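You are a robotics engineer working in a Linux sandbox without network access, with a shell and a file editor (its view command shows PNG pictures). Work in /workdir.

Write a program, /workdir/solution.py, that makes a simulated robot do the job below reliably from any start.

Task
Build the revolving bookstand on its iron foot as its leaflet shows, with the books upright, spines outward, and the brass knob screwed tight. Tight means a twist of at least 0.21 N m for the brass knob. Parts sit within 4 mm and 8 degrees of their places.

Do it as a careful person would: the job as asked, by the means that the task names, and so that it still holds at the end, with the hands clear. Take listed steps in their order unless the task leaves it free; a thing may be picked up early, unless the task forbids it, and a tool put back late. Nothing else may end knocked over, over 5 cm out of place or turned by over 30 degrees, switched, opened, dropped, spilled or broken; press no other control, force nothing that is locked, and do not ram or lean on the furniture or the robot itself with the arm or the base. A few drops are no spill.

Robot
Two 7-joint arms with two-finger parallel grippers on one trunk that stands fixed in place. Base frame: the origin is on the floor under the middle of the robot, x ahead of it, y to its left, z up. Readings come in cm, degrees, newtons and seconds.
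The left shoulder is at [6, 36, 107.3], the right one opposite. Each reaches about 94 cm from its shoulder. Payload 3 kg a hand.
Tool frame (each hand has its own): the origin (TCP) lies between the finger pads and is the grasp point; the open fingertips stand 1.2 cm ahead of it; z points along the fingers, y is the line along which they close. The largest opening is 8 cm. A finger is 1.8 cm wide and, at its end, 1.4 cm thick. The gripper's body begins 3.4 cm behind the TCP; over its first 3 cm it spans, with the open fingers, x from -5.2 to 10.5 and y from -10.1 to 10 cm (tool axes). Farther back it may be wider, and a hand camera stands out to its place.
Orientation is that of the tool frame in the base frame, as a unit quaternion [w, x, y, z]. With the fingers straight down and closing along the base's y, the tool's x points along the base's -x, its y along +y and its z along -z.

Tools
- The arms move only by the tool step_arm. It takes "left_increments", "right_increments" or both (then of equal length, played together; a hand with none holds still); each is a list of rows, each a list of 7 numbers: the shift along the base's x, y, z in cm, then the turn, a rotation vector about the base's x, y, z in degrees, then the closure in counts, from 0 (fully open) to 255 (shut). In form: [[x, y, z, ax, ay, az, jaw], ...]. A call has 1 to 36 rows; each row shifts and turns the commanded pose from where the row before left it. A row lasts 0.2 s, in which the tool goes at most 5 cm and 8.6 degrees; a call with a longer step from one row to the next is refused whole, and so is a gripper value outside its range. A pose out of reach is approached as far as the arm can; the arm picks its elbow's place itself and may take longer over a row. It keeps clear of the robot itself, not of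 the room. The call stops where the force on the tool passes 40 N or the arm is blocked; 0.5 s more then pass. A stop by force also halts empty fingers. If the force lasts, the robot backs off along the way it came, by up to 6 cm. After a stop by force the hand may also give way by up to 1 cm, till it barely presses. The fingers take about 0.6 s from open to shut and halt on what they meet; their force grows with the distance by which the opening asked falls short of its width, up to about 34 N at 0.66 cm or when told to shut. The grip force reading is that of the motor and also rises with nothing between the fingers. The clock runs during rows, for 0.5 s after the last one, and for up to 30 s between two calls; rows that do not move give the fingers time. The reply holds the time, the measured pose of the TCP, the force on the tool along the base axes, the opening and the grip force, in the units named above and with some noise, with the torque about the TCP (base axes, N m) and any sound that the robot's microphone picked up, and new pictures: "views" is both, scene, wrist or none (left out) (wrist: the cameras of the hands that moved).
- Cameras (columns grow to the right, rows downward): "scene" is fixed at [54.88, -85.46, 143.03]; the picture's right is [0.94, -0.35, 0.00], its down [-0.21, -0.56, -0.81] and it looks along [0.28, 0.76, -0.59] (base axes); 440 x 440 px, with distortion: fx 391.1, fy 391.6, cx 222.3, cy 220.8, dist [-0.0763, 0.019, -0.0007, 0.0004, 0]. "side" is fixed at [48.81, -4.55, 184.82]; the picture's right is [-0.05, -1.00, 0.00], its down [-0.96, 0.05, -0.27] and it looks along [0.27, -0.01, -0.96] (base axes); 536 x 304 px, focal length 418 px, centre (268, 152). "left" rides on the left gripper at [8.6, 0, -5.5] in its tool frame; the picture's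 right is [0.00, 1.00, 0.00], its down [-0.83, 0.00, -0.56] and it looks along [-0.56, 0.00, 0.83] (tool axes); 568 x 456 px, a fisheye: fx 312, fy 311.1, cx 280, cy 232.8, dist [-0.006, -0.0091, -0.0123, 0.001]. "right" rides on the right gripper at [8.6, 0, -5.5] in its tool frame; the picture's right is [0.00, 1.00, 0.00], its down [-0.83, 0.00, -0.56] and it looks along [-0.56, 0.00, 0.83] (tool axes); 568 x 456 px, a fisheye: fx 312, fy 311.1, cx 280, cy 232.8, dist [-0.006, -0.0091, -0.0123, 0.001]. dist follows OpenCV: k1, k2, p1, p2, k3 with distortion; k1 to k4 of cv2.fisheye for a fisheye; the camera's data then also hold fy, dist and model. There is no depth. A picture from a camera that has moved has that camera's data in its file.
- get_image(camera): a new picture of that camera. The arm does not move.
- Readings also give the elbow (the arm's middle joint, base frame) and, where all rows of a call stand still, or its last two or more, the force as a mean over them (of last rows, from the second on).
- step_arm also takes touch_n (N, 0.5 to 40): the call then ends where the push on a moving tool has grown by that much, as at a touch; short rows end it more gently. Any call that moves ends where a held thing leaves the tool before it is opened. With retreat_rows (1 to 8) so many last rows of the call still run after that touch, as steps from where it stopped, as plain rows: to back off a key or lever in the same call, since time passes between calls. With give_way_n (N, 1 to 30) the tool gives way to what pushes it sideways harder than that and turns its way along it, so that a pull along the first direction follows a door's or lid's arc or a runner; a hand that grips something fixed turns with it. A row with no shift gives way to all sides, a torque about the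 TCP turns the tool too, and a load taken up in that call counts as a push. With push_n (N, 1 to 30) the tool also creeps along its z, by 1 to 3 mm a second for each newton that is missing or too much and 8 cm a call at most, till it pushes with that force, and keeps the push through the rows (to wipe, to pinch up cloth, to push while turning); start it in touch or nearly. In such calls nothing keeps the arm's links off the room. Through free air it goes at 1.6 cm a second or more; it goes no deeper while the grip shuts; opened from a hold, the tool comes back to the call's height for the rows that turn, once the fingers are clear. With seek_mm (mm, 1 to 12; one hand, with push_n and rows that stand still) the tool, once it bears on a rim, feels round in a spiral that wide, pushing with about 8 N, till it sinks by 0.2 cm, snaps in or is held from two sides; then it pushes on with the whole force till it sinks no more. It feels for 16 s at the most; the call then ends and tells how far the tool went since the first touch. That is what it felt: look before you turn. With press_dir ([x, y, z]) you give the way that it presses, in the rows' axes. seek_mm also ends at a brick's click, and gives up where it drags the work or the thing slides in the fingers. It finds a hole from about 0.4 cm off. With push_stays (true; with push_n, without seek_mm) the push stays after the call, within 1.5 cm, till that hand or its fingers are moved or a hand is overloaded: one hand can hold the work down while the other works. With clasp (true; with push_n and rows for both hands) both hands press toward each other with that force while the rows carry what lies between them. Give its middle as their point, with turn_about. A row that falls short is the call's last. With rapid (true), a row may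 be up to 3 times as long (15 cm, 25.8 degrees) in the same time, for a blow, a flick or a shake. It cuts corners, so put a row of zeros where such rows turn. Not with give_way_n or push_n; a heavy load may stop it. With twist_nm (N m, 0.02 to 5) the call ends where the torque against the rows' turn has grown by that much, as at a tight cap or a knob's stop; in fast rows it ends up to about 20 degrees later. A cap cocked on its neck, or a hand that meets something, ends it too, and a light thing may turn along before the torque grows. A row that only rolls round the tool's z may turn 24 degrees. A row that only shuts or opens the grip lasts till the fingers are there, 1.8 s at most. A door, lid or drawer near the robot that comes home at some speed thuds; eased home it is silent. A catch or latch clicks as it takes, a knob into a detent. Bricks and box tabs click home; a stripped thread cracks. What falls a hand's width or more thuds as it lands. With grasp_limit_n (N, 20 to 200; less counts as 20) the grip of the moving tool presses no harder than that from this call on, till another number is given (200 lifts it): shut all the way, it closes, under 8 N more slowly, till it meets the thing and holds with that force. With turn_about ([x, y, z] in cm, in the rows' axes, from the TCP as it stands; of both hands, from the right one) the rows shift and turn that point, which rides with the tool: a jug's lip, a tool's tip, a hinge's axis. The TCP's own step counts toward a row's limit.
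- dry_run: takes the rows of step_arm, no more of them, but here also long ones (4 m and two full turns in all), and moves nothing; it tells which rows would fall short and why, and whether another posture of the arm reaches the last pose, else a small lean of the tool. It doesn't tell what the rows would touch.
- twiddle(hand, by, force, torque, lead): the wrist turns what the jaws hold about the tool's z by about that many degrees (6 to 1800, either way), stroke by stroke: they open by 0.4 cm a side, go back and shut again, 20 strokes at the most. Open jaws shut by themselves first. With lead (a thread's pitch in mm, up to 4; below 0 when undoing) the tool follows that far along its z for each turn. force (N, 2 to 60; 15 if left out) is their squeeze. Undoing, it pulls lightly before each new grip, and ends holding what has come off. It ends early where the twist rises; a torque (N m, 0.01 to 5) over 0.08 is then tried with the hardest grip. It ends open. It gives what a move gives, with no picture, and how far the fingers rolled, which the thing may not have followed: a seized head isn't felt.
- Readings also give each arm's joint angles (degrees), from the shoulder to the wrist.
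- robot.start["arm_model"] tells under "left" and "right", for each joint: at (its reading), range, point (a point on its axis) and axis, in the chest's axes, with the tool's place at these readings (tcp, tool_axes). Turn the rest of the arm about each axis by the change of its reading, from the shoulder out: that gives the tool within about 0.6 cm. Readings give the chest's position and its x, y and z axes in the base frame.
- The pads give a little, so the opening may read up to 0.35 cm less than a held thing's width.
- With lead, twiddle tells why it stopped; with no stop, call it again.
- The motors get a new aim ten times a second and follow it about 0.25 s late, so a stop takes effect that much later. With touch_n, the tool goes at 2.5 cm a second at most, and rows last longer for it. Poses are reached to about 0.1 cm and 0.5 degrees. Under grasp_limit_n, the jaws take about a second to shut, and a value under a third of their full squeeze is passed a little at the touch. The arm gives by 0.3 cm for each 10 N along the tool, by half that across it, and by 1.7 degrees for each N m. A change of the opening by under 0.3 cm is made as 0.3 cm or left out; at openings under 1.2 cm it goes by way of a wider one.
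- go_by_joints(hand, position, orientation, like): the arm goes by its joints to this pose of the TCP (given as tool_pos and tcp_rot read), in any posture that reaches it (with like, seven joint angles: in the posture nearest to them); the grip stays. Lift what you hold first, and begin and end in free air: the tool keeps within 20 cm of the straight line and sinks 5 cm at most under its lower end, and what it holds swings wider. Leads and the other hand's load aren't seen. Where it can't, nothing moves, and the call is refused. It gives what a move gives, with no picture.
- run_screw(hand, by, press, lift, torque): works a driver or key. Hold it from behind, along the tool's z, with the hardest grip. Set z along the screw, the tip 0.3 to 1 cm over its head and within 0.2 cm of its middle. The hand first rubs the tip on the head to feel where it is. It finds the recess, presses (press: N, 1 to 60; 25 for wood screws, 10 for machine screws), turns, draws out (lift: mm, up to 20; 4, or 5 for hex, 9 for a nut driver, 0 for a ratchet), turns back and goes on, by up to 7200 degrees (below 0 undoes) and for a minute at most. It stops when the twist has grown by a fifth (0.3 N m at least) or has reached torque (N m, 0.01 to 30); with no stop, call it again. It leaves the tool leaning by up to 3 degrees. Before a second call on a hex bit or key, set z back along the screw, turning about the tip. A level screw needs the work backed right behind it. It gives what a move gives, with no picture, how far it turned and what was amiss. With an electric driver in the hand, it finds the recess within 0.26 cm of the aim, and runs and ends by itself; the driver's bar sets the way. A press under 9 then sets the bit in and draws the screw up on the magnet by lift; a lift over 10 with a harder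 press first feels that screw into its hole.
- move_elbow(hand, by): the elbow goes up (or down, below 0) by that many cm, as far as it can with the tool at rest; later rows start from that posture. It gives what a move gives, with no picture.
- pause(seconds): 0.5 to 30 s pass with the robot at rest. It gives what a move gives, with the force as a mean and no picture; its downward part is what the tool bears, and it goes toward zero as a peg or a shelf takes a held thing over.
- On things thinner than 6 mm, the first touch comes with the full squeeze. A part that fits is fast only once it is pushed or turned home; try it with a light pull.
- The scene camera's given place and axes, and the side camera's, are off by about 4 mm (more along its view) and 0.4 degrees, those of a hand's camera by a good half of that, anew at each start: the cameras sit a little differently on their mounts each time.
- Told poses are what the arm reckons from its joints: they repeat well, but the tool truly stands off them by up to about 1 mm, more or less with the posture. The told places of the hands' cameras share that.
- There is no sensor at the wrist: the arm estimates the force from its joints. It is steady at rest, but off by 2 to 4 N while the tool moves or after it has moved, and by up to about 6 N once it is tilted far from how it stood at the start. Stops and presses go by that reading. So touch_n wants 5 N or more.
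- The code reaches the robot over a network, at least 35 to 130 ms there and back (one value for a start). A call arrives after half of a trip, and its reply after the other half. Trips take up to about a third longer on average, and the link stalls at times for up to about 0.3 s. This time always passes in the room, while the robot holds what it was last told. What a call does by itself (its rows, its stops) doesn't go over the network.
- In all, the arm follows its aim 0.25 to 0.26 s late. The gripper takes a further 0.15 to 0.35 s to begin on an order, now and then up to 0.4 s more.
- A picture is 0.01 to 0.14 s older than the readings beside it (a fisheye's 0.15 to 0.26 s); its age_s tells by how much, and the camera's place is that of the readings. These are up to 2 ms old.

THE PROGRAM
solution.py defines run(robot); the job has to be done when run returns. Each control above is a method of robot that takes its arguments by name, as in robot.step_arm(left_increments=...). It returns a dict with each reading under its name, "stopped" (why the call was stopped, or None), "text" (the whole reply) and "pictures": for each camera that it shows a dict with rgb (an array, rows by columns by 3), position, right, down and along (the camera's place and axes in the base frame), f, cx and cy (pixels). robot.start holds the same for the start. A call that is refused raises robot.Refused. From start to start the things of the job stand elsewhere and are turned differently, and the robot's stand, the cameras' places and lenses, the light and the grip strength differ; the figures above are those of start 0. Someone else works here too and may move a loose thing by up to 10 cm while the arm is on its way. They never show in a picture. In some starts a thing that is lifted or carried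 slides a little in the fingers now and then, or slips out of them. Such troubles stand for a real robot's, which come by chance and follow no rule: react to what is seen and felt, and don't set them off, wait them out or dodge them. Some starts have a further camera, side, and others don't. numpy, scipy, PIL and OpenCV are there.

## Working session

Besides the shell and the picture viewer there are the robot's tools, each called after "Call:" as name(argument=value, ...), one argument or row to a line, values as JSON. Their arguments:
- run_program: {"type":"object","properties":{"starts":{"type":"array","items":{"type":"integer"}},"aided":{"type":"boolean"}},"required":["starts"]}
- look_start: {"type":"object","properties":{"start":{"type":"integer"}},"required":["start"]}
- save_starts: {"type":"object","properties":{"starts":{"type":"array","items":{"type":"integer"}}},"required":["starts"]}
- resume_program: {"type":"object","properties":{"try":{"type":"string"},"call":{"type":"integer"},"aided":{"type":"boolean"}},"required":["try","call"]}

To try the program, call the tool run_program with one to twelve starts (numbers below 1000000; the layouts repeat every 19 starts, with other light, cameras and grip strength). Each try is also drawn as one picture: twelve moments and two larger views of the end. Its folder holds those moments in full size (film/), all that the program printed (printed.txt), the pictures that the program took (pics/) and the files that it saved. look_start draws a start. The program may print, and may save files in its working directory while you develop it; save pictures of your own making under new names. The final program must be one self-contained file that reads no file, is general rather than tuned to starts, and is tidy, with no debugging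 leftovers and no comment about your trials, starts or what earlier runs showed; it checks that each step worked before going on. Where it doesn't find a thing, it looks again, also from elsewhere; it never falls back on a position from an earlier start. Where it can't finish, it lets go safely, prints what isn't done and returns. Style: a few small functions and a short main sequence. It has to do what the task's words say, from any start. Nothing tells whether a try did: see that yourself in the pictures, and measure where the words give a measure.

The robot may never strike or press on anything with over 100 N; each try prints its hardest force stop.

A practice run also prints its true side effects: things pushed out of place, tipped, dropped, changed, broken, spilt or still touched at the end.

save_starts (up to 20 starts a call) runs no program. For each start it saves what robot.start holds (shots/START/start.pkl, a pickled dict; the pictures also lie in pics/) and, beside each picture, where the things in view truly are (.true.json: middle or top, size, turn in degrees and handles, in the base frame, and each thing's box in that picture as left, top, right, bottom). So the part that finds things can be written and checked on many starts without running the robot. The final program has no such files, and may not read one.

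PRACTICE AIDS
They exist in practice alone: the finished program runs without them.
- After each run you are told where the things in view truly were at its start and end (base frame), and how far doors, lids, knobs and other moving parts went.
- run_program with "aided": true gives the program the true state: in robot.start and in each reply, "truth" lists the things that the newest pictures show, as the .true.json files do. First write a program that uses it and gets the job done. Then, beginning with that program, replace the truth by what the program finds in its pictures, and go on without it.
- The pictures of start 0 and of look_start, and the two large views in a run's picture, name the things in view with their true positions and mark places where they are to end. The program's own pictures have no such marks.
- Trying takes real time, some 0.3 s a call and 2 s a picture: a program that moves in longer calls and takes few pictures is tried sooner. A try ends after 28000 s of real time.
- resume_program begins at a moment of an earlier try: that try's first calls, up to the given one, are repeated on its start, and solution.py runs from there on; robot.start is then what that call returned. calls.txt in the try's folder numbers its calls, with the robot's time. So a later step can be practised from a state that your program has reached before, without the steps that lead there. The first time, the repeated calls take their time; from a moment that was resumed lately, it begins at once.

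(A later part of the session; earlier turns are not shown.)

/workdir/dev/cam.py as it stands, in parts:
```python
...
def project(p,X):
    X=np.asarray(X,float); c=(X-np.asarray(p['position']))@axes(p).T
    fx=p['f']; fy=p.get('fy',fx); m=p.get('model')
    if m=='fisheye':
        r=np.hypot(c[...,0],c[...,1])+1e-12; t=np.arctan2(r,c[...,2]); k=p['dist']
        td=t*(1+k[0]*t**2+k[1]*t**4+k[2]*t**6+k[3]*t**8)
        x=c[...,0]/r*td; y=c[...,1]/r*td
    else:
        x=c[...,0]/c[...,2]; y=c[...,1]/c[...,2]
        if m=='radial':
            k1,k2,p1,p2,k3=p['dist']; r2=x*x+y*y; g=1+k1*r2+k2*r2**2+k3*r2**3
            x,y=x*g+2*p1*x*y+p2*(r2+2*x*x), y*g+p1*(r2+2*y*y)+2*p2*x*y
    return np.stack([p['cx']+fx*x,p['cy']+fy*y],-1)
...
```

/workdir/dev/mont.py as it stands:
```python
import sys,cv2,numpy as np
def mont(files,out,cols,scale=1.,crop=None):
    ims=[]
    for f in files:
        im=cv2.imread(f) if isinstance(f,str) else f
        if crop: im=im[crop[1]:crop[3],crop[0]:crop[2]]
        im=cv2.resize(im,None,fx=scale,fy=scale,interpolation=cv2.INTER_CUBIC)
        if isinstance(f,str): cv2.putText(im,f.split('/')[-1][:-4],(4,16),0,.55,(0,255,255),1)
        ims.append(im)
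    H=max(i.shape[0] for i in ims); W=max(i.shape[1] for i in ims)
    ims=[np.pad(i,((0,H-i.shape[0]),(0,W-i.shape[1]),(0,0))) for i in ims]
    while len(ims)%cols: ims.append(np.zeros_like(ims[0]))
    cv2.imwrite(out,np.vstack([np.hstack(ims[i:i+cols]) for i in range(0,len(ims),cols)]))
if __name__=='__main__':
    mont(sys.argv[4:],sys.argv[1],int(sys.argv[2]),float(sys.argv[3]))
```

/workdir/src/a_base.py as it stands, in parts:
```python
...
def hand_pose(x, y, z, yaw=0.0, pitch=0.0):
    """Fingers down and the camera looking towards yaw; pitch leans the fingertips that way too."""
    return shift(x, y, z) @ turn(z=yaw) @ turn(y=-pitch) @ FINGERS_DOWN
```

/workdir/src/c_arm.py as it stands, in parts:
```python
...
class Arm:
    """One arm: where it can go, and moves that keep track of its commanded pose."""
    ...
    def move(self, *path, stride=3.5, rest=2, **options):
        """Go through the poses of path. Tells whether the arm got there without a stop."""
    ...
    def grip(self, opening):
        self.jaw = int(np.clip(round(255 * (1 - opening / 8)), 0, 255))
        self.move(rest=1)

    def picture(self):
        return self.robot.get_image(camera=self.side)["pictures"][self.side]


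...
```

Call:
run_program(
  starts=[48,49,50,51,52,53,54,55,56],
)

```text
start 48: the program ran to its end; ended at 48 s after 27 calls; force stops 0; side effects: none; picture: runs/020_start48/film.png
truly, at the start (base frame, cm): iron foot middle [84.2, -4.1, 77.4], turned 78.0 degrees; turning shelf middle [80.1, 22.7, 81.6], turned 92.0 degrees; divider panel middle [71.8, 35.1, 79.8], turned -89.0 degrees; divider panel middle [76.1, 35.2, 79.8], turned -89.0 degrees; divider panel middle [80.4, 35.2, 79.8], turned -89.0 degrees; divider panel middle [84.7, 35.3, 79.8], turned -89.0 degrees; corner post middle [73.1, -36.4, 80.1], turned -89.0 degrees; corner post middle [77.4, -36.3, 80.1], turned -89.0 degrees; corner post middle [81.7, -36.3, 80.1], turned -89.0 degrees; corner post middle [86.0, -36.2, 80.1], turned -89.0 degrees; red miniature book middle [57.9, 23.8, 78.7], turned -151.0 degrees; red miniature book middle [62.9, -27.1, 78.7], turned -89.0 degrees; blue miniature book middle [64.4, -15.0, 78.7], turned 73.0 degrees; blue miniature book middle [69.8, 11.0, 78.7], turned -92.0 degrees; yellow miniature book middle [63.6, -2.1, 78.7], turned 130.0 degrees; yellow miniature book middle [62.4, -37.5, 78.7], turned 75.0 degrees
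truly, at the end (base frame, cm): iron foot middle [84.2, -4.1, 77.4], turned 78.0 degrees; turning shelf middle [80.1, 22.7, 81.6], turned 92.0 degrees; divider panel middle [71.8, 35.1, 79.8], turned -89.0 degrees; divider panel middle [76.1, 35.2, 79.8], turned -89.0 degrees; divider panel middle [80.4, 35.2, 79.8], turned -89.0 degrees; divider panel middle [84.7, 35.3, 79.8], turned -89.0 degrees; corner post middle [73.1, -36.4, 80.1], turned -89.0 degrees; corner post middle [77.4, -36.3, 80.1], turned -89.0 degrees; corner post middle [81.7, -36.3, 80.1], turned -89.0 degrees; corner post middle [86.0, -36.2, 80.1], turned -89.0 degrees; red miniature book middle [57.9, 23.8, 78.7], turned -151.0 degrees; red miniature book middle [62.9, -27.1, 78.7], turned -89.0 degrees; blue miniature book middle [64.4, -15.0, 78.7], turned 73.0 degrees; blue miniature book middle [69.8, 11.0, 78.7], turned -92.0 degrees; yellow miniature book middle [63.6, -2.1, 78.7], turned 130.0 degrees; yellow miniature book middle [62.4, -37.5, 78.7], turned 75.0 degrees
left [ 0.02  0.04  0.05 -0.09  0.07 -0.2 ] None [ 55.8  73.1 -16.7] -16.7
left [-0.03 -0.04  0.01  0.    0.17  0.  ] None [58.  75.4 13.1] 14.0
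left [-0.03 -0.04  0.01  0.02 -0.04  0.07] None [62.5 76.4 38.2] 40.2
left [-0.08 -0.03  0.06 -0.11  0.06  0.03] None [  64.9   49.6 -168.5] -155.3
left [-0.09 -0.01  0.   -0.16  0.18  0.33] None [  59.9   43.8 -163.4] -151.3
left [-0.07  0.01 -0.02  0.14 -0.15 -0.17] None [  58.5   43.5 -147.9] -139.3
right [ 0.03  0.03  0.03 -0.2   0.14 -0.11] None [ 55.9  72.8 -21.2] -22.3
right [0.02 0.04 0.07 0.24 0.06 0.08] None [56.9 74.6  8. ] 7.9
right [ 0.02  0.05  0.04 -0.21  0.1   0.08] None [60.4 75.  33.6] 34.4
right [-0.04  0.07  0.01 -0.12  0.03 -0.06] None [  62.6   46.4 -173.3] -161.0
right [-0.05  0.02  0.07 -0.   -0.17  0.  ] None [  58.7   41.8 -169.5] -158.8
right [-0.04 -0.01  0.03  0.02 -0.07 -0.04] None [  58.6   43.1 -153.9] -146.9

start 49: the program ran to its end; ended at 47 s after 27 calls; force stops 0; side effects: none; picture: runs/020_start49/film.png
truly, at the start (base frame, cm): iron foot middle [84.0, -2.8, 77.4], turned -119.0 degrees; turning shelf middle [81.4, 19.3, 81.6], turned -89.0 degrees; divider panel middle [74.0, 33.9, 79.8], turned -91.0 degrees; divider panel middle [78.3, 33.9, 79.8], turned -91.0 degrees; divider panel middle [82.6, 33.8, 79.8], turned -91.0 degrees; divider panel middle [86.9, 33.8, 79.8], turned -91.0 degrees; corner post middle [73.3, -37.6, 80.1], turned -91.0 degrees; corner post middle [77.6, -37.6, 80.1], turned -91.0 degrees; corner post middle [81.9, -37.7, 80.1], turned -91.0 degrees; corner post middle [86.2, -37.7, 80.1], turned -91.0 degrees; red miniature book middle [59.4, 14.7, 78.7], turned -59.0 degrees; red miniature book middle [63.4, -28.0, 78.7], turned -91.0 degrees; blue miniature book middle [63.5, -16.0, 78.7], turned -91.0 degrees; blue miniature book middle [62.4, 25.7, 78.7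], turned 5.0 degrees; yellow miniature book middle [70.8, -2.7, 78.7], turned 178.0 degrees; yellow miniature book middle [66.1, -36.0, 78.7], turned -4.0 degrees
truly, at the end (base frame, cm): iron foot middle [84.0, -2.8, 77.4], turned -119.0 degrees; turning shelf middle [81.4, 19.3, 81.6], turned -89.0 degrees; divider panel middle [74.0, 33.9, 79.8], turned -91.0 degrees; divider panel middle [78.3, 33.9, 79.8], turned -91.0 degrees; divider panel middle [82.6, 33.8, 79.8], turned -91.0 degrees; divider panel middle [86.9, 33.8, 79.8], turned -91.0 degrees; corner post middle [73.3, -37.6, 80.1], turned -91.0 degrees; corner post middle [77.6, -37.6, 80.1], turned -91.0 degrees; corner post middle [81.9, -37.7, 80.1], turned -91.0 degrees; corner post middle [86.2, -37.7, 80.1], turned -91.0 degrees; red miniature book middle [59.4, 14.7, 78.7], turned -59.0 degrees; red miniature book middle [63.4, -28.0, 78.7], turned -91.0 degrees; blue miniature book middle [63.5, -16.0, 78.7], turned -91.0 degrees; blue miniature book middle [62.4, 25.7, 78.7], turned 5.0 degrees; yellow miniature book middle [70.8, -2.7, 78.7], turned 178.0 degrees; yellow miniature book middle [66.1, -36.0, 78.7], turned -4.0 degrees
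left [-0.08  0.01 -0.02 -0.02  0.16  0.27] None [ 55.7  73.1 -16.3] -17.0
left [-0.08  0.   -0.06 -0.11  0.17  0.01] None [58.  75.2 13. ] 13.2
left [-0.07 -0.02 -0.07 -0.14  0.16 -0.04] None [62.5 76.4 38. ] 39.1
left [-0.07 -0.03 -0.04  0.02  0.16  0.04] None [  64.9   49.7 -168.4] -156.2
left [-0.18 -0.01 -0.07 -0.11 -0.29 -0.01] None [  59.7   42.8 -163.5] -152.2
left [-0.12  0.03 -0.01 -0.23 -0.12 -0.1 ] None [  58.5   43.5 -148.1] -140.4
right [ 0.   -0.01 -0.05  0.22 -0.02  0.19] None [ 55.8  72.4 -21.8] -22.6
right [-0.07  0.01 -0.03  0.21  0.06 -0.14] None [56.8 74.4  8.2] 8.1
right [-0.04 -0.01 -0.02 -0.03 -0.16 -0.07] None [60.1 74.4 33.5] 34.5
right [-0.09  0.07  0.   -0.1  -0.08 -0.06] None [  62.5   46.1 -173.2] -160.8
right [-0.15  0.04  0.    0.2  -0.06  0.26] None [  58.6   41.7 -170. ] -159.1
right [-0.12  0.02  0.03  0.03 -0.07 -0.15] None [  58.5   43.  -153.7] -146.6

start 50: the program ran to its end; ended at 47 s after 27 calls; force stops 0; side effects: none; picture: runs/020_start50/film.png
truly, at the start (base frame, cm): iron foot middle [83.0, 0.1, 77.4], turned 0.0 degrees; turning shelf middle [80.0, 18.9, 81.6], turned -88.0 degrees; divider panel middle [72.6, 33.4, 79.8], turned -90.0 degrees; divider panel middle [76.9, 33.4, 79.8], turned -90.0 degrees; divider panel middle [81.2, 33.4, 79.8], turned -90.0 degrees; divider panel middle [85.5, 33.3, 79.8], turned -90.0 degrees; corner post middle [72.0, -38.1, 80.1], turned -90.0 degrees; corner post middle [76.3, -38.1, 80.1], turned -90.0 degrees; corner post middle [80.6, -38.1, 80.1], turned -90.0 degrees; corner post middle [84.9, -38.2, 80.1], turned -90.0 degrees; red miniature book middle [60.6, 3.3, 78.7], turned 131.0 degrees; red miniature book middle [68.0, -19.8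, 78.7], turned 0.0 degrees; blue miniature book middle [62.2, -16.5, 78.7], turned -90.0 degrees; blue miniature book middle [63.2, 33.5, 78.7], turned 10.0 degrees; yellow miniature book middle [67.9, 8.9, 78.7], turned -43.0 degrees; yellow miniature book middle [65.6, -30.8, 78.7], turned -176.0 degrees
truly, at the end (base frame, cm): iron foot middle [83.0, 0.1, 77.4], turned 0.0 degrees; turning shelf middle [80.0, 18.9, 81.6], turned -88.0 degrees; divider panel middle [72.6, 33.4, 79.8], turned -90.0 degrees; divider panel middle [76.9, 33.4, 79.8], turned -90.0 degrees; divider panel middle [81.2, 33.4, 79.8], turned -90.0 degrees; divider panel middle [85.5, 33.3, 79.8], turned -90.0 degrees; corner post middle [72.0, -38.1, 80.1], turned -90.0 degrees; corner post middle [76.3, -38.1, 80.1], turned -90.0 degrees; corner post middle [80.6, -38.1, 80.1], turned -90.0 degrees; corner post middle [84.9, -38.2, 80.1], turned -90.0 degrees; red miniature book middle [60.6, 3.3, 78.7], turned 131.0 degrees; red miniature book middle [68.0, -19.8, 78.7], turned 0.0 degrees; blue miniature book middle [62.2, -16.5, 78.7], turned -90.0 degrees; blue miniature book middle [63.2, 33.5, 78.7], turned 10.0 degrees; yellow miniature book middle [67.9, 8.9, 78.7], turned -43.0 degrees; yellow miniature book middle [65.6, -30.8, 78.7], turned -176.0 degrees
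left [-0.01  0.03  0.01 -0.14  0.2   0.15] None [ 55.8  73.2 -16.5] -17.3
left [-0.01 -0.01 -0.05 -0.11 -0.07  0.01] None [57.9 74.9 13. ] 13.1
left [ 0.01  0.01  0.    0.   -0.05 -0.05] None [62.5 76.4 38. ] 39.1
left [-0.11 -0.04  0.01 -0.01 -0.07  0.05] None [  64.8   49.4 -168.3] -156.2
left [-0.13 -0.01 -0.06 -0.21 -0.06 -0.14] None [  59.8   43.2 -163.9] -152.7
left [-0.12  0.02 -0.05  0.02 -0.18 -0.08] None [  58.4   43.4 -147.8] -140.4
right [ 0.02  0.04 -0.04  0.09  0.07  0.2 ] None [ 55.8  72.5 -21.6] -22.5
right [ 0.02  0.09 -0.03  0.13  0.06  0.1 ] None [56.9 74.5  8.1] 8.1
right [ 0.01  0.06 -0.05 -0.09  0.08  0.18] None [60.3 74.8 33.4] 34.4
right [-0.06  0.01  0.03  0.04 -0.18 -0.16] None [  62.5   45.9 -173.2] -160.6
right [-0.11  0.05 -0.02  0.11 -0.06  0.01] None [  58.7   41.8 -169.6] -158.8
right [-0.07  0.03 -0.03  0.16  0.02 -0.03] None [  58.6   43.1 -154. ] -146.6

start 51: the program ran to its end; ended at 48 s after 27 calls; force stops 0; side effects: none; picture: runs/020_start51/film.png
truly, at the start (base frame, cm): iron foot middle [82.1, -7.0, 77.4], turned -173.0 degrees; turning shelf middle [79.5, 14.9, 81.6], turned 16.0 degrees; divider panel middle [75.1, 29.5, 79.8], turned -90.0 degrees; divider panel middle [79.4, 29.5, 79.8], turned -90.0 degrees; divider panel middle [83.7, 29.4, 79.8], turned -90.0 degrees; divider panel middle [88.0, 29.4, 79.8], turned -90.0 degrees; corner post middle [75.0, -42.0, 80.1], turned -90.0 degrees; corner post middle [79.3, -42.0, 80.1], turned -90.0 degrees; corner post middle [83.6, -42.1, 80.1], turned -90.0 degrees; corner post middle [87.9, -42.1, 80.1], turned -90.0 degrees; red miniature book middle [65.1, 13.5, 78.7], turned -90.0 degrees; red miniature book middle [65.0,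 -32.5, 78.7], turned -90.0 degrees; blue miniature book middle [63.3, -20.0, 78.7], turned 75.0 degrees; blue miniature book middle [60.8, 27.6, 78.7], turned 157.0 degrees; yellow miniature book middle [60.3, 1.3, 78.7], turned 46.0 degrees; yellow miniature book middle [65.0, -38.5, 78.7], turned -90.0 degrees
truly, at the end (base frame, cm): iron foot middle [82.1, -7.0, 77.4], turned -173.0 degrees; turning shelf middle [79.5, 14.9, 81.6], turned 16.0 degrees; divider panel middle [75.1, 29.5, 79.8], turned -90.0 degrees; divider panel middle [79.4, 29.5, 79.8], turned -90.0 degrees; divider panel middle [83.7, 29.4, 79.8], turned -90.0 degrees; divider panel middle [88.0, 29.4, 79.8], turned -90.0 degrees; corner post middle [75.0, -42.0, 80.1], turned -90.0 degrees; corner post middle [79.3, -42.0, 80.1], turned -90.0 degrees; corner post middle [83.6, -42.1, 80.1], turned -90.0 degrees; corner post middle [87.9, -42.1, 80.1], turned -90.0 degrees; red miniature book middle [65.1, 13.5, 78.7], turned -90.0 degrees; red miniature book middle [65.0, -32.5, 78.7], turned -90.0 degrees; blue miniature book middle [63.3, -20.0, 78.7], turned 75.0 degrees; blue miniature book middle [60.8, 27.6, 78.7], turned 157.0 degrees; yellow miniature book middle [60.3, 1.3, 78.7], turned 46.0 degrees; yellow miniature book middle [65.0, -38.5, 78.7], turned -90.0 degrees
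left [-0.04 -0.06  0.02  0.25 -0.1  -0.03] None [ 55.7  72.8 -16.2] -16.4
left [-0.03 -0.04  0.01 -0.08  0.17  0.24] None [58.  75.3 13.2] 14.1
left [ 0.   -0.04  0.02  0.21 -0.02 -0.19] None [62.6 76.6 38.1] 40.1
left [-0.09  0.    0.02  0.12  0.03  0.06] None [  64.9   49.6 -168.3] -155.2
left [-0.12  0.01 -0.01 -0.24  0.18  0.08] None [  59.9   43.7 -163.8] -151.5
left [-0.08  0.    0.02 -0.18 -0.34 -0.11] None [  58.4   43.2 -148. ] -139.4
right [ 0.    0.02 -0.09 -0.2   0.14 -0.11] None [ 55.8  72.6 -21.2] -15.2
right [-0.02  0.02  0.01  0.24 -0.07  0.08] None [56.8 74.3  8. ] 15.7
right [ 0.02 -0.02 -0.02  0.11 -0.06  0.03] None [60.2 74.5 33.3] 43.1
right [-0.11 -0.05 -0.04 -0.12  0.03 -0.06] None [  62.5   46.2 -173.4] -149.6
right [-0.1  -0.01 -0.01  0.23 -0.06  0.03] None [  58.7   41.8 -169.8] -144.9
right [-0.12 -0.04 -0.02  0.14  0.02  0.08] None [  58.6   43.  -154.2] -133.2

start 52: the program ran to its end; ended at 48 s after 27 calls; force stops 0; side effects: none; picture: runs/020_start52/film.png
truly, at the start (base frame, cm): iron foot middle [74.0, -4.6, 77.4], turned 165.0 degrees; turning shelf middle [81.0, 15.0, 81.6], turned -88.0 degrees; divider panel middle [73.5, 29.5, 79.8], turned -90.0 degrees; divider panel middle [77.8, 29.5, 79.8], turned -90.0 degrees; divider panel middle [82.1, 29.5, 79.8], turned -90.0 degrees; divider panel middle [86.4, 29.5, 79.8], turned -90.0 degrees; corner post middle [73.5, -42.0, 80.1], turned -90.0 degrees; corner post middle [77.8, -42.0, 80.1], turned -90.0 degrees; corner post middle [82.1, -42.0, 80.1], turned -90.0 degrees; corner post middle [86.4, -42.0, 80.1], turned -90.0 degrees; red miniature book middle [65.0, 18.9, 78.7], turned 122.0 degrees; red miniature book middle [61.3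, -32.4, 78.7], turned -177.0 degrees; blue miniature book middle [63.5, -20.5, 78.7], turned -90.0 degrees; blue miniature book middle [61.9, 30.3, 78.7], turned -22.0 degrees; yellow miniature book middle [60.7, 0.5, 78.7], turned 36.0 degrees; yellow miniature book middle [68.1, -37.5, 78.7], turned 173.0 degrees
truly, at the end (base frame, cm): iron foot middle [74.0, -4.6, 77.4], turned 165.0 degrees; turning shelf middle [81.0, 15.0, 81.6], turned -88.0 degrees; divider panel middle [73.5, 29.5, 79.8], turned -90.0 degrees; divider panel middle [77.8, 29.5, 79.8], turned -90.0 degrees; divider panel middle [82.1, 29.5, 79.8], turned -90.0 degrees; divider panel middle [86.4, 29.5, 79.8], turned -90.0 degrees; corner post middle [73.5, -42.0, 80.1], turned -90.0 degrees; corner post middle [77.8, -42.0, 80.1], turned -90.0 degrees; corner post middle [82.1, -42.0, 80.1], turned -90.0 degrees; corner post middle [86.4, -42.0, 80.1], turned -90.0 degrees; red miniature book middle [65.0, 18.9, 78.7], turned 122.0 degrees; red miniature book middle [61.3, -32.4, 78.7], turned -177.0 degrees; blue miniature book middle [63.5, -20.5, 78.7], turned -90.0 degrees; blue miniature book middle [61.9, 30.3, 78.7], turned -22.0 degrees; yellow miniature book middle [60.7, 0.5, 78.7], turned 36.0 degrees; yellow miniature book middle [68.1, -37.5, 78.7], turned 173.0 degrees
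left [ 0.    0.04 -0.03 -0.06  0.07  0.02] None [ 55.7  73.  -16.5] -17.7
left [-0.04 -0.01 -0.05  0.1  -0.18 -0.13] None [57.9 74.8 13. ] 12.7
left [-0.04  0.   -0.07  0.   -0.05 -0.05] None [62.5 76.2 38. ] 38.6
left [-0.07  0.06 -0.04 -0.09 -0.05 -0.19] None [  64.8   49.2 -168.8] -157.0
left [-0.07  0.07  0.    0.01 -0.06 -0.11] None [  59.8   43.4 -163.8] -154.1
left [-0.07  0.08 -0.03  0.09 -0.05  0.05] None [  58.5   43.7 -147.7] -141.5
right [ 0.    0.07 -0.07  0.03  0.18 -0.14] None [ 55.8  72.6 -21.3] -22.4
right [-0.03  0.03 -0.02  0.11 -0.07 -0.01] None [56.7 74.2  8.2] 7.9
right [0.01 0.09 0.01 0.03 0.18 0.05] None [60.3 75.  33.5] 34.3
right [-0.04  0.06 -0.05  0.21  0.3  -0.13] None [  62.7   46.5 -173.6] -161.2
right [-0.11  0.02 -0.02 -0.14 -0.29  0.21] None [  58.6   41.5 -169.5] -159.0
right [-0.06  0.02 -0.02  0.02  0.05  0.18] None [  58.6   43.1 -154.1] -147.1

start 53: the program ran to its end; ended at 49 s after 27 calls; force stops 0; side effects: none; picture: runs/020_start53/film.png
truly, at the start (base frame, cm): iron foot middle [77.6, -7.4, 77.4], turned -92.0 degrees; turning shelf middle [81.9, 13.9, 81.6], turned -90.0 degrees; divider panel middle [75.0, 28.7, 79.8], turned -92.0 degrees; divider panel middle [79.3, 28.5, 79.8], turned -92.0 degrees; divider panel middle [83.6, 28.4, 79.8], turned -92.0 degrees; divider panel middle [87.9, 28.2, 79.8], turned -92.0 degrees; corner post middle [72.3, -42.8, 80.1], turned -92.0 degrees; corner post middle [76.6, -42.9, 80.1], turned -92.0 degrees; corner post middle [80.9, -43.1, 80.1], turned -92.0 degrees; corner post middle [85.2, -43.2, 80.1], turned -92.0 degrees; red miniature book middle [66.8, -6.6, 78.7], turned -45.0 degrees; red miniature book middle [62.7, -32.9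, 78.7], turned -92.0 degrees; blue miniature book middle [66.7, -39.8, 78.7], turned 131.0 degrees; blue miniature book middle [62.2, 22.8, 78.7], turned -3.0 degrees; yellow miniature book middle [61.3, 3.0, 78.7], turned 103.0 degrees; yellow miniature book middle [60.6, -39.8, 78.7], turned 6.0 degrees
truly, at the end (base frame, cm): iron foot middle [77.6, -7.4, 77.4], turned -92.0 degrees; turning shelf middle [81.9, 13.9, 81.6], turned -90.0 degrees; divider panel middle [75.0, 28.7, 79.8], turned -92.0 degrees; divider panel middle [79.3, 28.5, 79.8], turned -92.0 degrees; divider panel middle [83.6, 28.4, 79.8], turned -92.0 degrees; divider panel middle [87.9, 28.2, 79.8], turned -92.0 degrees; corner post middle [72.3, -42.8, 80.1], turned -92.0 degrees; corner post middle [76.6, -42.9, 80.1], turned -92.0 degrees; corner post middle [80.9, -43.1, 80.1], turned -92.0 degrees; corner post middle [85.2, -43.2, 80.1], turned -92.0 degrees; red miniature book middle [66.8, -6.6, 78.7], turned -45.0 degrees; red miniature book middle [62.7, -32.9, 78.7], turned -92.0 degrees; blue miniature book middle [66.7, -39.8, 78.7], turned 131.0 degrees; blue miniature book middle [62.2, 22.8, 78.7], turned -3.0 degrees; yellow miniature book middle [61.3, 3.0, 78.7], turned 103.0 degrees; yellow miniature book middle [60.6, -39.8, 78.7], turned 6.0 degrees
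left [-0.03  0.02 -0.04  0.04  0.05 -0.1 ] None [ 55.7  73.  -16.5] -17.0
left [ 0.06 -0.01 -0.03  0.34  0.17 -0.04] None [58.2 75.5 13.2] 13.5
left [-0.01 -0.01  0.01  0.07  0.19 -0.18] None [62.6 76.8 38. ] 39.5
left [-0.06  0.01 -0.04 -0.09  0.06 -0.08] None [  64.9   49.5 -168.7] -156.0
left [-0.1   0.08 -0.03 -0.23 -0.29 -0.03] None [  59.7   42.9 -163.8] -151.9
left [-0.08  0.04  0.02 -0.22 -0.23  0.01] None [  58.5   43.4 -148. ] -140.0
right [-0.02  0.06 -0.05  0.09 -0.17 -0.15] None [ 55.7  72.2 -21.3] -21.5
right [ 0.    0.03 -0.05 -0.21 -0.07  0.14] None [56.8 74.3  8.3] 9.0
right [ 0.    0.09 -0.02 -0.02 -0.04 -0.07] None [60.3 74.6 33.6] 35.6
right [-0.05  0.07 -0.02  0.03 -0.06 -0.16] None [  62.6   46.1 -173.2] -159.4
right [-0.11  0.08  0.02  0.    0.18  0.  ] None [  58.8   42.3 -169.5] -157.5
right [-0.03  0.02  0.03  0.29  0.1  -0.02] None [  58.7   43.3 -154.2] -145.8

start 54: the program ran to its end; ended at 46 s after 27 calls; force stops 0; side effects: none; picture: runs/020_start54/film.png
truly, at the start (base frame, cm): iron foot middle [83.1, 1.5, 77.4], turned 159.0 degrees; turning shelf middle [81.0, 20.0, 81.6], turned -88.0 degrees; divider panel middle [73.5, 34.5, 79.8], turned -90.0 degrees; divider panel middle [77.8, 34.5, 79.8], turned -90.0 degrees; divider panel middle [82.1, 34.5, 79.8], turned -90.0 degrees; divider panel middle [86.4, 34.5, 79.8], turned -90.0 degrees; corner post middle [73.5, -37.0, 80.1], turned -90.0 degrees; corner post middle [77.8, -37.0, 80.1], turned -90.0 degrees; corner post middle [82.1, -37.0, 80.1], turned -90.0 degrees; corner post middle [86.4, -37.0, 80.1], turned -90.0 degrees; red miniature book middle [66.8, 15.9, 78.7], turned 87.0 degrees; red miniature book middle [66.0, -32.4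, 78.7], turned 177.0 degrees; blue miniature book middle [69.1, -22.9, 78.7], turned -87.0 degrees; blue miniature book middle [59.6, 32.3, 78.7], turned 96.0 degrees; yellow miniature book middle [57.6, 12.4, 78.7], turned 179.0 degrees; yellow miniature book middle [73.9, -17.2, 78.7], turned -99.0 degrees
truly, at the end (base frame, cm): iron foot middle [83.1, 1.5, 77.4], turned 159.0 degrees; turning shelf middle [81.0, 20.0, 81.6], turned -88.0 degrees; divider panel middle [73.5, 34.5, 79.8], turned -90.0 degrees; divider panel middle [77.8, 34.5, 79.8], turned -90.0 degrees; divider panel middle [82.1, 34.5, 79.8], turned -90.0 degrees; divider panel middle [86.4, 34.5, 79.8], turned -90.0 degrees; corner post middle [73.5, -37.0, 80.1], turned -90.0 degrees; corner post middle [77.8, -37.0, 80.1], turned -90.0 degrees; corner post middle [82.1, -37.0, 80.1], turned -90.0 degrees; corner post middle [86.4, -37.0, 80.1], turned -90.0 degrees; red miniature book middle [66.8, 15.9, 78.7], turned 87.0 degrees; red miniature book middle [66.0, -32.4, 78.7], turned 177.0 degrees; blue miniature book middle [69.1, -22.9, 78.7], turned -87.0 degrees; blue miniature book middle [59.6, 32.3, 78.7], turned 96.0 degrees; yellow miniature book middle [57.6, 12.4, 78.7], turned 179.0 degrees; yellow miniature book middle [73.9, -17.2, 78.7], turned -99.0 degrees
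left [-0.03  0.    0.02 -0.07 -0.06  0.15] None [ 55.7  72.9 -16.4] -16.8
left [ 0.   -0.02  0.01  0.13 -0.07  0.1 ] None [58.  75.1 13.2] 13.7
left [ 0.03 -0.02 -0.02 -0.08 -0.17  0.08] None [62.5 76.1 38.1] 39.7
left [-0.07 -0.03 -0.01  0.12 -0.08 -0.05] None [  64.8   49.5 -168.4] -155.8
left [-0.1   0.    0.01 -0.23 -0.06 -0.03] None [  59.8   43.3 -163.8] -152.1
left [-0.05  0.02 -0.03  0.09 -0.05  0.05] None [  58.6   43.7 -147.7] -139.7
right [ 0.03  0.01 -0.02 -0.14 -0.08  0.01] None [ 55.8  72.4 -21.3] -21.7
right [ 0.01  0.03  0.   -0.11  0.06  0.01] None [56.9 74.5  8.3] 8.8
right [ 0.05 -0.01 -0.02 -0.1  -0.03  0.17] None [60.3 74.7 33.4] 35.0
right [-0.09 -0.01  0.06 -0.    0.05 -0.05] None [  62.6   46.3 -173.4] -160.0
right [-0.16  0.04  0.01 -0.14 -0.06  0.21] None [  58.6   41.8 -169.6] -157.9
right [-0.11  0.01  0.06  0.25 -0.    0.1 ] None [  58.6   43.1 -154.3] -146.1

start 55: the program ran to its end; ended at 49 s after 27 calls; force stops 0; side effects: none; picture: runs/020_start55/film.png
truly, at the start (base frame, cm): iron foot middle [78.5, -6.4, 77.4], turned -89.0 degrees; turning shelf middle [81.8, 15.1, 81.6], turned -87.0 degrees; divider panel middle [74.1, 29.5, 79.8], turned -89.0 degrees; divider panel middle [78.4, 29.6, 79.8], turned -89.0 degrees; divider panel middle [82.7, 29.6, 79.8], turned -89.0 degrees; divider panel middle [87.0, 29.7, 79.8], turned -89.0 degrees; corner post middle [74.8, -42.0, 80.1], turned -89.0 degrees; corner post middle [79.1, -41.9, 80.1], turned -89.0 degrees; corner post middle [83.4, -41.9, 80.1], turned -89.0 degrees; corner post middle [87.7, -41.8, 80.1], turned -89.0 degrees; red miniature book middle [64.3, 13.4, 78.7], turned -89.0 degrees; red miniature book middle [64.0,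 -44.0, 78.7], turned 119.0 degrees; blue miniature book middle [71.3, -19.6, 78.7], turned -56.0 degrees; blue miniature book middle [62.8, 22.6, 78.7], turned 33.0 degrees; yellow miniature book middle [59.6, -4.6, 78.7], turned -10.0 degrees; yellow miniature book middle [83.9, -35.9, 78.7], turned -4.0 degrees
truly, at the end (base frame, cm): iron foot middle [78.5, -6.4, 77.4], turned -89.0 degrees; turning shelf middle [81.8, 15.1, 81.6], turned -87.0 degrees; divider panel middle [74.1, 29.5, 79.8], turned -89.0 degrees; divider panel middle [78.4, 29.6, 79.8], turned -89.0 degrees; divider panel middle [82.7, 29.6, 79.8], turned -89.0 degrees; divider panel middle [87.0, 29.7, 79.8], turned -89.0 degrees; corner post middle [74.8, -42.0, 80.1], turned -89.0 degrees; corner post middle [79.1, -41.9, 80.1], turned -89.0 degrees; corner post middle [83.4, -41.9, 80.1], turned -89.0 degrees; corner post middle [87.7, -41.8, 80.1], turned -89.0 degrees; red miniature book middle [64.3, 13.4, 78.7], turned -89.0 degrees; red miniature book middle [64.0, -44.0, 78.7], turned 119.0 degrees; blue miniature book middle [71.3, -19.6, 78.7], turned -56.0 degrees; blue miniature book middle [62.8, 22.6, 78.7], turned 33.0 degrees; yellow miniature book middle [59.6, -4.6, 78.7], turned -10.0 degrees; yellow miniature book middle [83.9, -35.9, 78.7], turned -4.0 degrees
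left [-0.03 -0.02 -0.03  0.08  0.03  0.25] None [ 55.7  73.  -16.2] -17.9
left [ 0.   -0.02  0.01  0.23  0.06 -0.03] None [58.1 75.3 13.2] 12.4
left [ 0.    0.02  0.   -0.19 -0.07  0.21] None [62.5 76.2 38.1] 38.1
left [-0.09  0.04  0.   -0.19  0.3   0.01] None [  64.9   49.8 -168.8] -158.5
left [-0.14  0.05  0.03 -0.04  0.07  0.34] None [  59.9   43.6 -163.3] -154.5
left [-0.08  0.02  0.03  0.22 -0.15  0.2 ] None [  58.5   43.7 -147.4] -142.0
right [ 0.03  0.03 -0.07  0.19  0.09  0.08] None [ 55.9  72.6 -21.6] -22.4
right [-0.01  0.06 -0.04 -0.26 -0.07 -0.2 ] None [56.8 74.3  8.7] 8.6
right [-0.03  0.02 -0.05  0.11 -0.06  0.03] None [60.2 74.5 33.4] 34.4
right [-0.01 -0.01 -0.02 -0.2  -0.09 -0.19] None [  62.6   46.2 -173.1] -160.6
right [-0.06  0.   -0.05  0.11 -0.06  0.01] None [  58.7   41.8 -169.6] -158.7
right [-0.04  0.02 -0.04  0.13  0.02  0.19] None [  58.7   43.1 -154.2] -146.8

start 56: the program ran to its end; ended at 47 s after 27 calls; force stops 0; side effects: none; picture: runs/020_start56/film.png
truly, at the start (base frame, cm): iron foot middle [76.8, -3.5, 77.4], turned -170.0 degrees; turning shelf middle [81.0, 15.0, 81.6], turned -88.0 degrees; divider panel middle [73.5, 29.5, 79.8], turned -90.0 degrees; divider panel middle [77.8, 29.5, 79.8], turned -90.0 degrees; divider panel middle [82.1, 29.5, 79.8], turned -90.0 degrees; divider panel middle [86.4, 29.5, 79.8], turned -90.0 degrees; corner post middle [73.5, -42.0, 80.1], turned -90.0 degrees; corner post middle [77.8, -42.0, 80.1], turned -90.0 degrees; corner post middle [82.1, -42.0, 80.1], turned -90.0 degrees; corner post middle [86.4, -42.0, 80.1], turned -90.0 degrees; red miniature book middle [59.5, 15.5, 78.7], turned 145.0 degrees; red miniature book middle [62.6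, -32.7, 78.7], turned 84.0 degrees; blue miniature book middle [63.5, -20.5, 78.7], turned -90.0 degrees; blue miniature book middle [59.3, 7.4, 78.7], turned -10.0 degrees; yellow miniature book middle [58.3, -4.4, 78.7], turned 161.0 degrees; yellow miniature book middle [64.0, -40.7, 78.7], turned -63.0 degrees
truly, at the end (base frame, cm): iron foot middle [76.8, -3.5, 77.4], turned -170.0 degrees; turning shelf middle [81.0, 15.0, 81.6], turned -88.0 degrees; divider panel middle [73.5, 29.5, 79.8], turned -90.0 degrees; divider panel middle [77.8, 29.5, 79.8], turned -90.0 degrees; divider panel middle [82.1, 29.5, 79.8], turned -90.0 degrees; divider panel middle [86.4, 29.5, 79.8], turned -90.0 degrees; corner post middle [73.5, -42.0, 80.1], turned -90.0 degrees; corner post middle [77.8, -42.0, 80.1], turned -90.0 degrees; corner post middle [82.1, -42.0, 80.1], turned -90.0 degrees; corner post middle [86.4, -42.0, 80.1], turned -90.0 degrees; red miniature book middle [59.5, 15.5, 78.7], turned 145.0 degrees; red miniature book middle [62.6, -32.7, 78.7], turned 84.0 degrees; blue miniature book middle [63.5, -20.5, 78.7], turned -90.0 degrees; blue miniature book middle [59.3, 7.4, 78.7], turned -10.0 degrees; yellow miniature book middle [58.3, -4.4, 78.7], turned 161.0 degrees; yellow miniature book middle [64.0, -40.7, 78.7], turned -63.0 degrees
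left [-0.02  0.05  0.   -0.   -0.17 -0.11] None [ 55.6  72.7 -16.6] -16.7
left [-0.04  0.01 -0.06  0.14  0.06  0.21] None [58.  75.1 13.3] 14.1
left [ 0.02  0.03 -0.03  0.16 -0.03  0.28] None [62.5 76.4 38.4] 40.2
left [-0.02 -0.03 -0.02 -0.09  0.17  0.03] None [  64.9   49.8 -168.6] -155.5
left [-0.15 -0.01 -0.06 -0.01  0.18  0.11] None [  59.9   43.7 -163.5] -151.5
left [-0.07  0.01 -0.03 -0.25 -0.   -0.1 ] None [  58.5   43.7 -148.2] -139.8
right [ 0.06  0.01 -0.02 -0.21  0.12 -0.24] None [ 55.9  72.7 -21.1] -22.1
right [ 0.    0.02 -0.02 -0.21  0.06  0.14] None [56.9 74.5  8.3] 8.2
right [ 0.01  0.04  0.01 -0.09  0.08  0.18] None [60.3 74.9 33.4] 34.3
right [-0.06  0.03  0.02  0.32  0.2   0.  ] None [  62.6   46.3 -173.8] -161.1
right [-0.05 -0.02  0.01  0.1  -0.06  0.13] None [  58.7   41.9 -169.8] -158.8
right [-0.1   0.   -0.04  0.16  0.02 -0.03] None [  58.6   43.  -154. ] -146.7
```

```bash
cd /workdir
python3 dev/mont.py v/a.png 4 0.7 $(ls runs/019_start40/pics/*.png | grep -v 000_)
```

```text
(no output)
```

View /workdir/v/a.png

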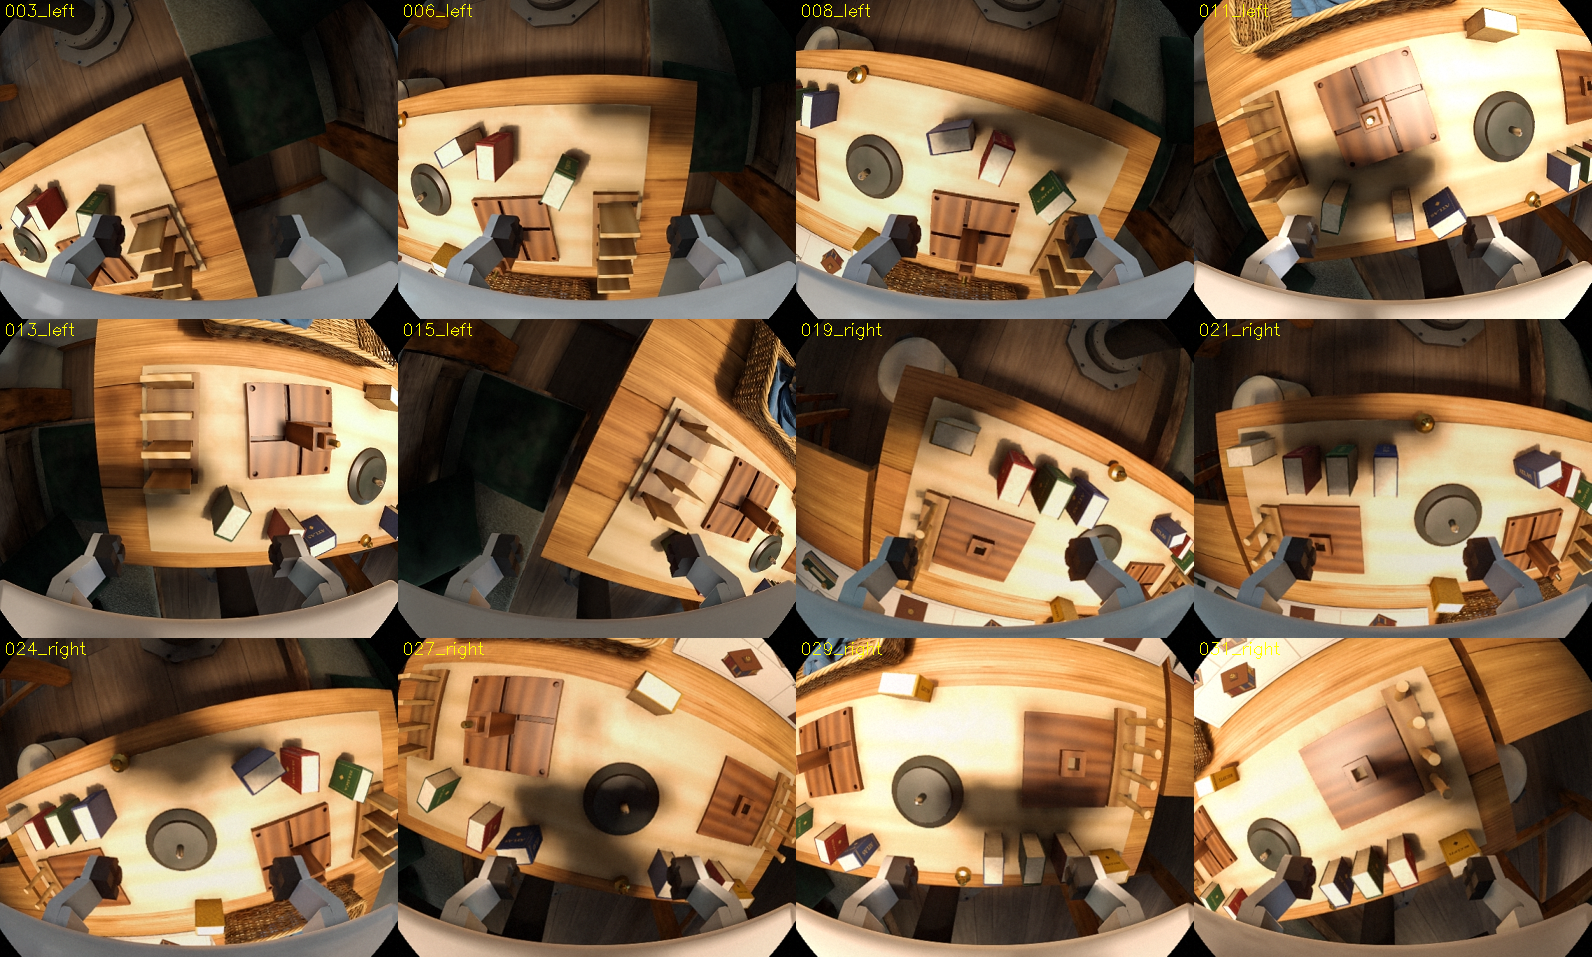

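```bash
cd /workdir; cat > dev/s2.py <<'E'


def run(robot):
    L,R=[Arm(robot,s) for s in('left','right')]
    out=[]
    L.move(hand_pose(66,10,100,0)); R.move(hand_pose(66,-14,104,90,56)); 
    for yaw,o in((0,8),(90,8),(90,3),(90,.8),(-90,.8)):
        L.move(hand_pose(66,10,100,yaw)); L.grip(o); out.append((R.picture(),L.pose,L.opening)); 
        if yaw==90: L.picture()
    import pickle; pickle.dump(out,open('hand.pkl','wb'))
    L.grip(8); R.move(hand_pose(48,-48,105))
    L.move(hand_pose(72,18,92,40,10)); L.picture(); L.move(hand_pose(78,19,92,90,10)); L.picture(); L.move(hand_pose(80,40,92,-90,10)); L.picture();L.move(hand_pose(68,29.5,92,0,10)); L.picture()
    L.move(hand_pose(48,48,105))
    for p in((72,-52,92,40,10),(78,-53,92,90,10),(80,-32,92,-90,10),(68,-42,92,0,10)):
        R.move(hand_pose(*p)); R.picture()
E
cat src/a_base.py src/c_arm.py dev/s2.py > solution.py
```

```text
(no output)
```

Call:
run_program(
  starts=[0],
)

```text
start 0: the program ran to its end; ended at 66 s after 39 calls; force stops 0; side effects: none; picture: runs/021_start0/film.png
truly, at the start (base frame, cm): iron foot middle [74.1, -4.2, 77.4], turned -142.0 degrees; turning shelf middle [81.0, 15.0, 81.6], turned -88.0 degrees; divider panel middle [73.5, 29.5, 79.8], turned -90.0 degrees; divider panel middle [77.8, 29.5, 79.8], turned -90.0 degrees; divider panel middle [82.1, 29.5, 79.8], turned -90.0 degrees; divider panel middle [86.4, 29.5, 79.8], turned -90.0 degrees; corner post middle [73.5, -42.0, 80.1], turned -90.0 degrees; corner post middle [77.8, -42.0, 80.1], turned -90.0 degrees; corner post middle [82.1, -42.0, 80.1], turned -90.0 degrees; corner post middle [86.4, -42.0, 80.1], turned -90.0 degrees; red miniature book middle [60.0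, 12.1, 78.7], turned 31.0 degrees; red miniature book middle [60.6, -32.8, 78.7], turned -90.0 degrees; blue miniature book middle [72.4, -23.7, 78.7], turned 62.0 degrees; blue miniature book middle [69.0, 25.9, 78.7], turned -13.0 degrees; yellow miniature book middle [57.6, -6.2, 78.7], turned 137.0 degrees; yellow miniature book middle [70.3, -32.3, 78.7], turned -177.0 degrees
truly, at the end (base frame, cm): iron foot middle [74.1, -4.2, 77.4], turned -142.0 degrees; turning shelf middle [81.0, 15.0, 81.6], turned -88.0 degrees; divider panel middle [73.5, 29.5, 79.8], turned -90.0 degrees; divider panel middle [77.8, 29.5, 79.8], turned -90.0 degrees; divider panel middle [82.1, 29.5, 79.8], turned -90.0 degrees; divider panel middle [86.4, 29.5, 79.8], turned -90.0 degrees; corner post middle [73.5, -42.0, 80.1], turned -90.0 degrees; corner post middle [77.8, -42.0, 80.1], turned -90.0 degrees; corner post middle [82.1, -42.0, 80.1], turned -90.0 degrees; corner post middle [86.4, -42.0, 80.1], turned -90.0 degrees; red miniature book middle [60.0, 12.1, 78.7], turned 31.0 degrees; red miniature book middle [60.6, -32.8, 78.7], turned -90.0 degrees; blue miniature book middle [72.4, -23.7, 78.7], turned 62.0 degrees; blue miniature book middle [69.0, 25.9, 78.7], turned -13.0 degrees; yellow miniature book middle [57.6, -6.2, 78.7], turned 137.0 degrees; yellow miniature book middle [70.3, -32.3, 78.7], turned -177.0 degrees
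```

```bash
cd /workdir; ls runs/021_start0 runs/021_start0/pics | tr '\n' ' '; cat > dev/m6.py <<'E'
import sys,pickle; sys.path.insert(0,'dev')
from cam import *; from mont import mont
D=pickle.load(open('runs/021_start0/hand.pkl','rb')); ims=[]
for i,(p,T,o) in enumerate(D[:4]):
    s=28; a=np.arange(-13,13,1/s); z=np.arange(-16,3,1/s); A,Z=np.meshgrid(a,z)
    P=np.stack([A,0*A,Z] if i==0 else [0*A,A,Z],-1)@T[:3,:3].T+T[:3,3]
    uv=project(p,P).astype(np.float32); im=cv2.remap(p['rgb'][:,:,::-1],uv[...,0],uv[...,1],cv2.INTER_CUBIC); im=(255*(im/255.)**.55).astype(np.uint8)
    for k in range(-12,13,2):
        for j in range(-14,3,2): cv2.drawMarker(im,(int((k+13)*s),int((j+16)*s)),(0,255,0),0,5)
        cv2.putText(im,str(k),(int((k+13)*s)-6,12),0,.4,(0,255,255),1)
    for j in range(-14,3,2): cv2.putText(im,str(j),(0,int((j+16)*s)+4),0,.4,(0,255,255),1)
    print(o,np.linalg.inv(T)@np.r_[p['position'],1]); ims.append(im)
mont(ims,'v/a.png',2)
E
python3 dev/m6.py
```

```text
runs/021_start0: calls.txt film film.png hand.pkl pics printed.txt solution.py  runs/021_start0/pics: 000_left.json 000_left.png 000_right.json 000_right.png 000_scene.json 000_scene.png 000_side.json 000_side.png 006_right.json 006_right.png 010_right.json 010_right.png 011_left.json 011_left.png 014_right.json 014_right.png 015_left.json 015_left.png 019_right.json 019_right.png 020_left.json 020_left.png 024_right.json 024_right.png 029_left.json 029_left.png 032_left.json 032_left.png 035_left.json 035_left.png 037_left.json 037_left.png 041_right.json 041_right.png 044_right.json 044_right.png 047_right.json 047_right.png 049_right.json 049_right.png 8.0 [ -0.08335961 -33.3398066   -0.09667981   1.        ]
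8.0 [33.32953526  0.14428506 -0.11428506  1.        ]
3.07 [33.32953526  0.14428506 -0.11428506  1.        ]
0.7 [33.32953526  0.14428506 -0.11428506  1.        ]
```

View /workdir/v/a.png

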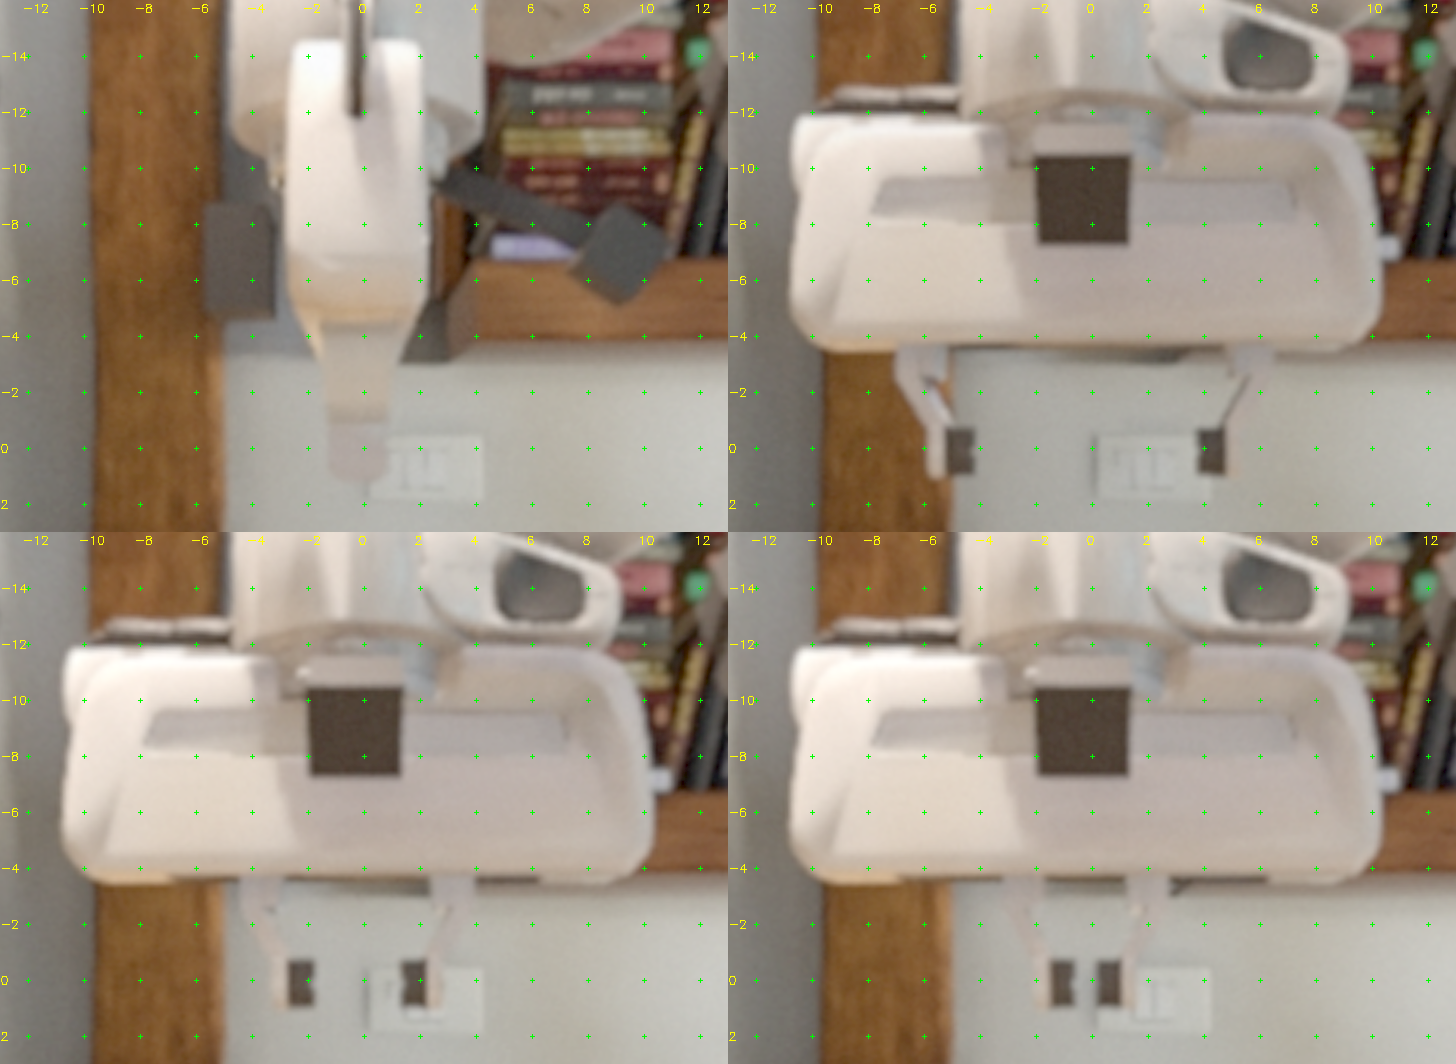

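```bash
cd /workdir
P=runs/021_start0/pics; python3 dev/mont.py v/a.png 3 0.95 $P/029_left.png $P/032_left.png $P/035_left.png $P/041_right.png $P/044_right.png $P/047_right.png
```

```text
(no output)
```

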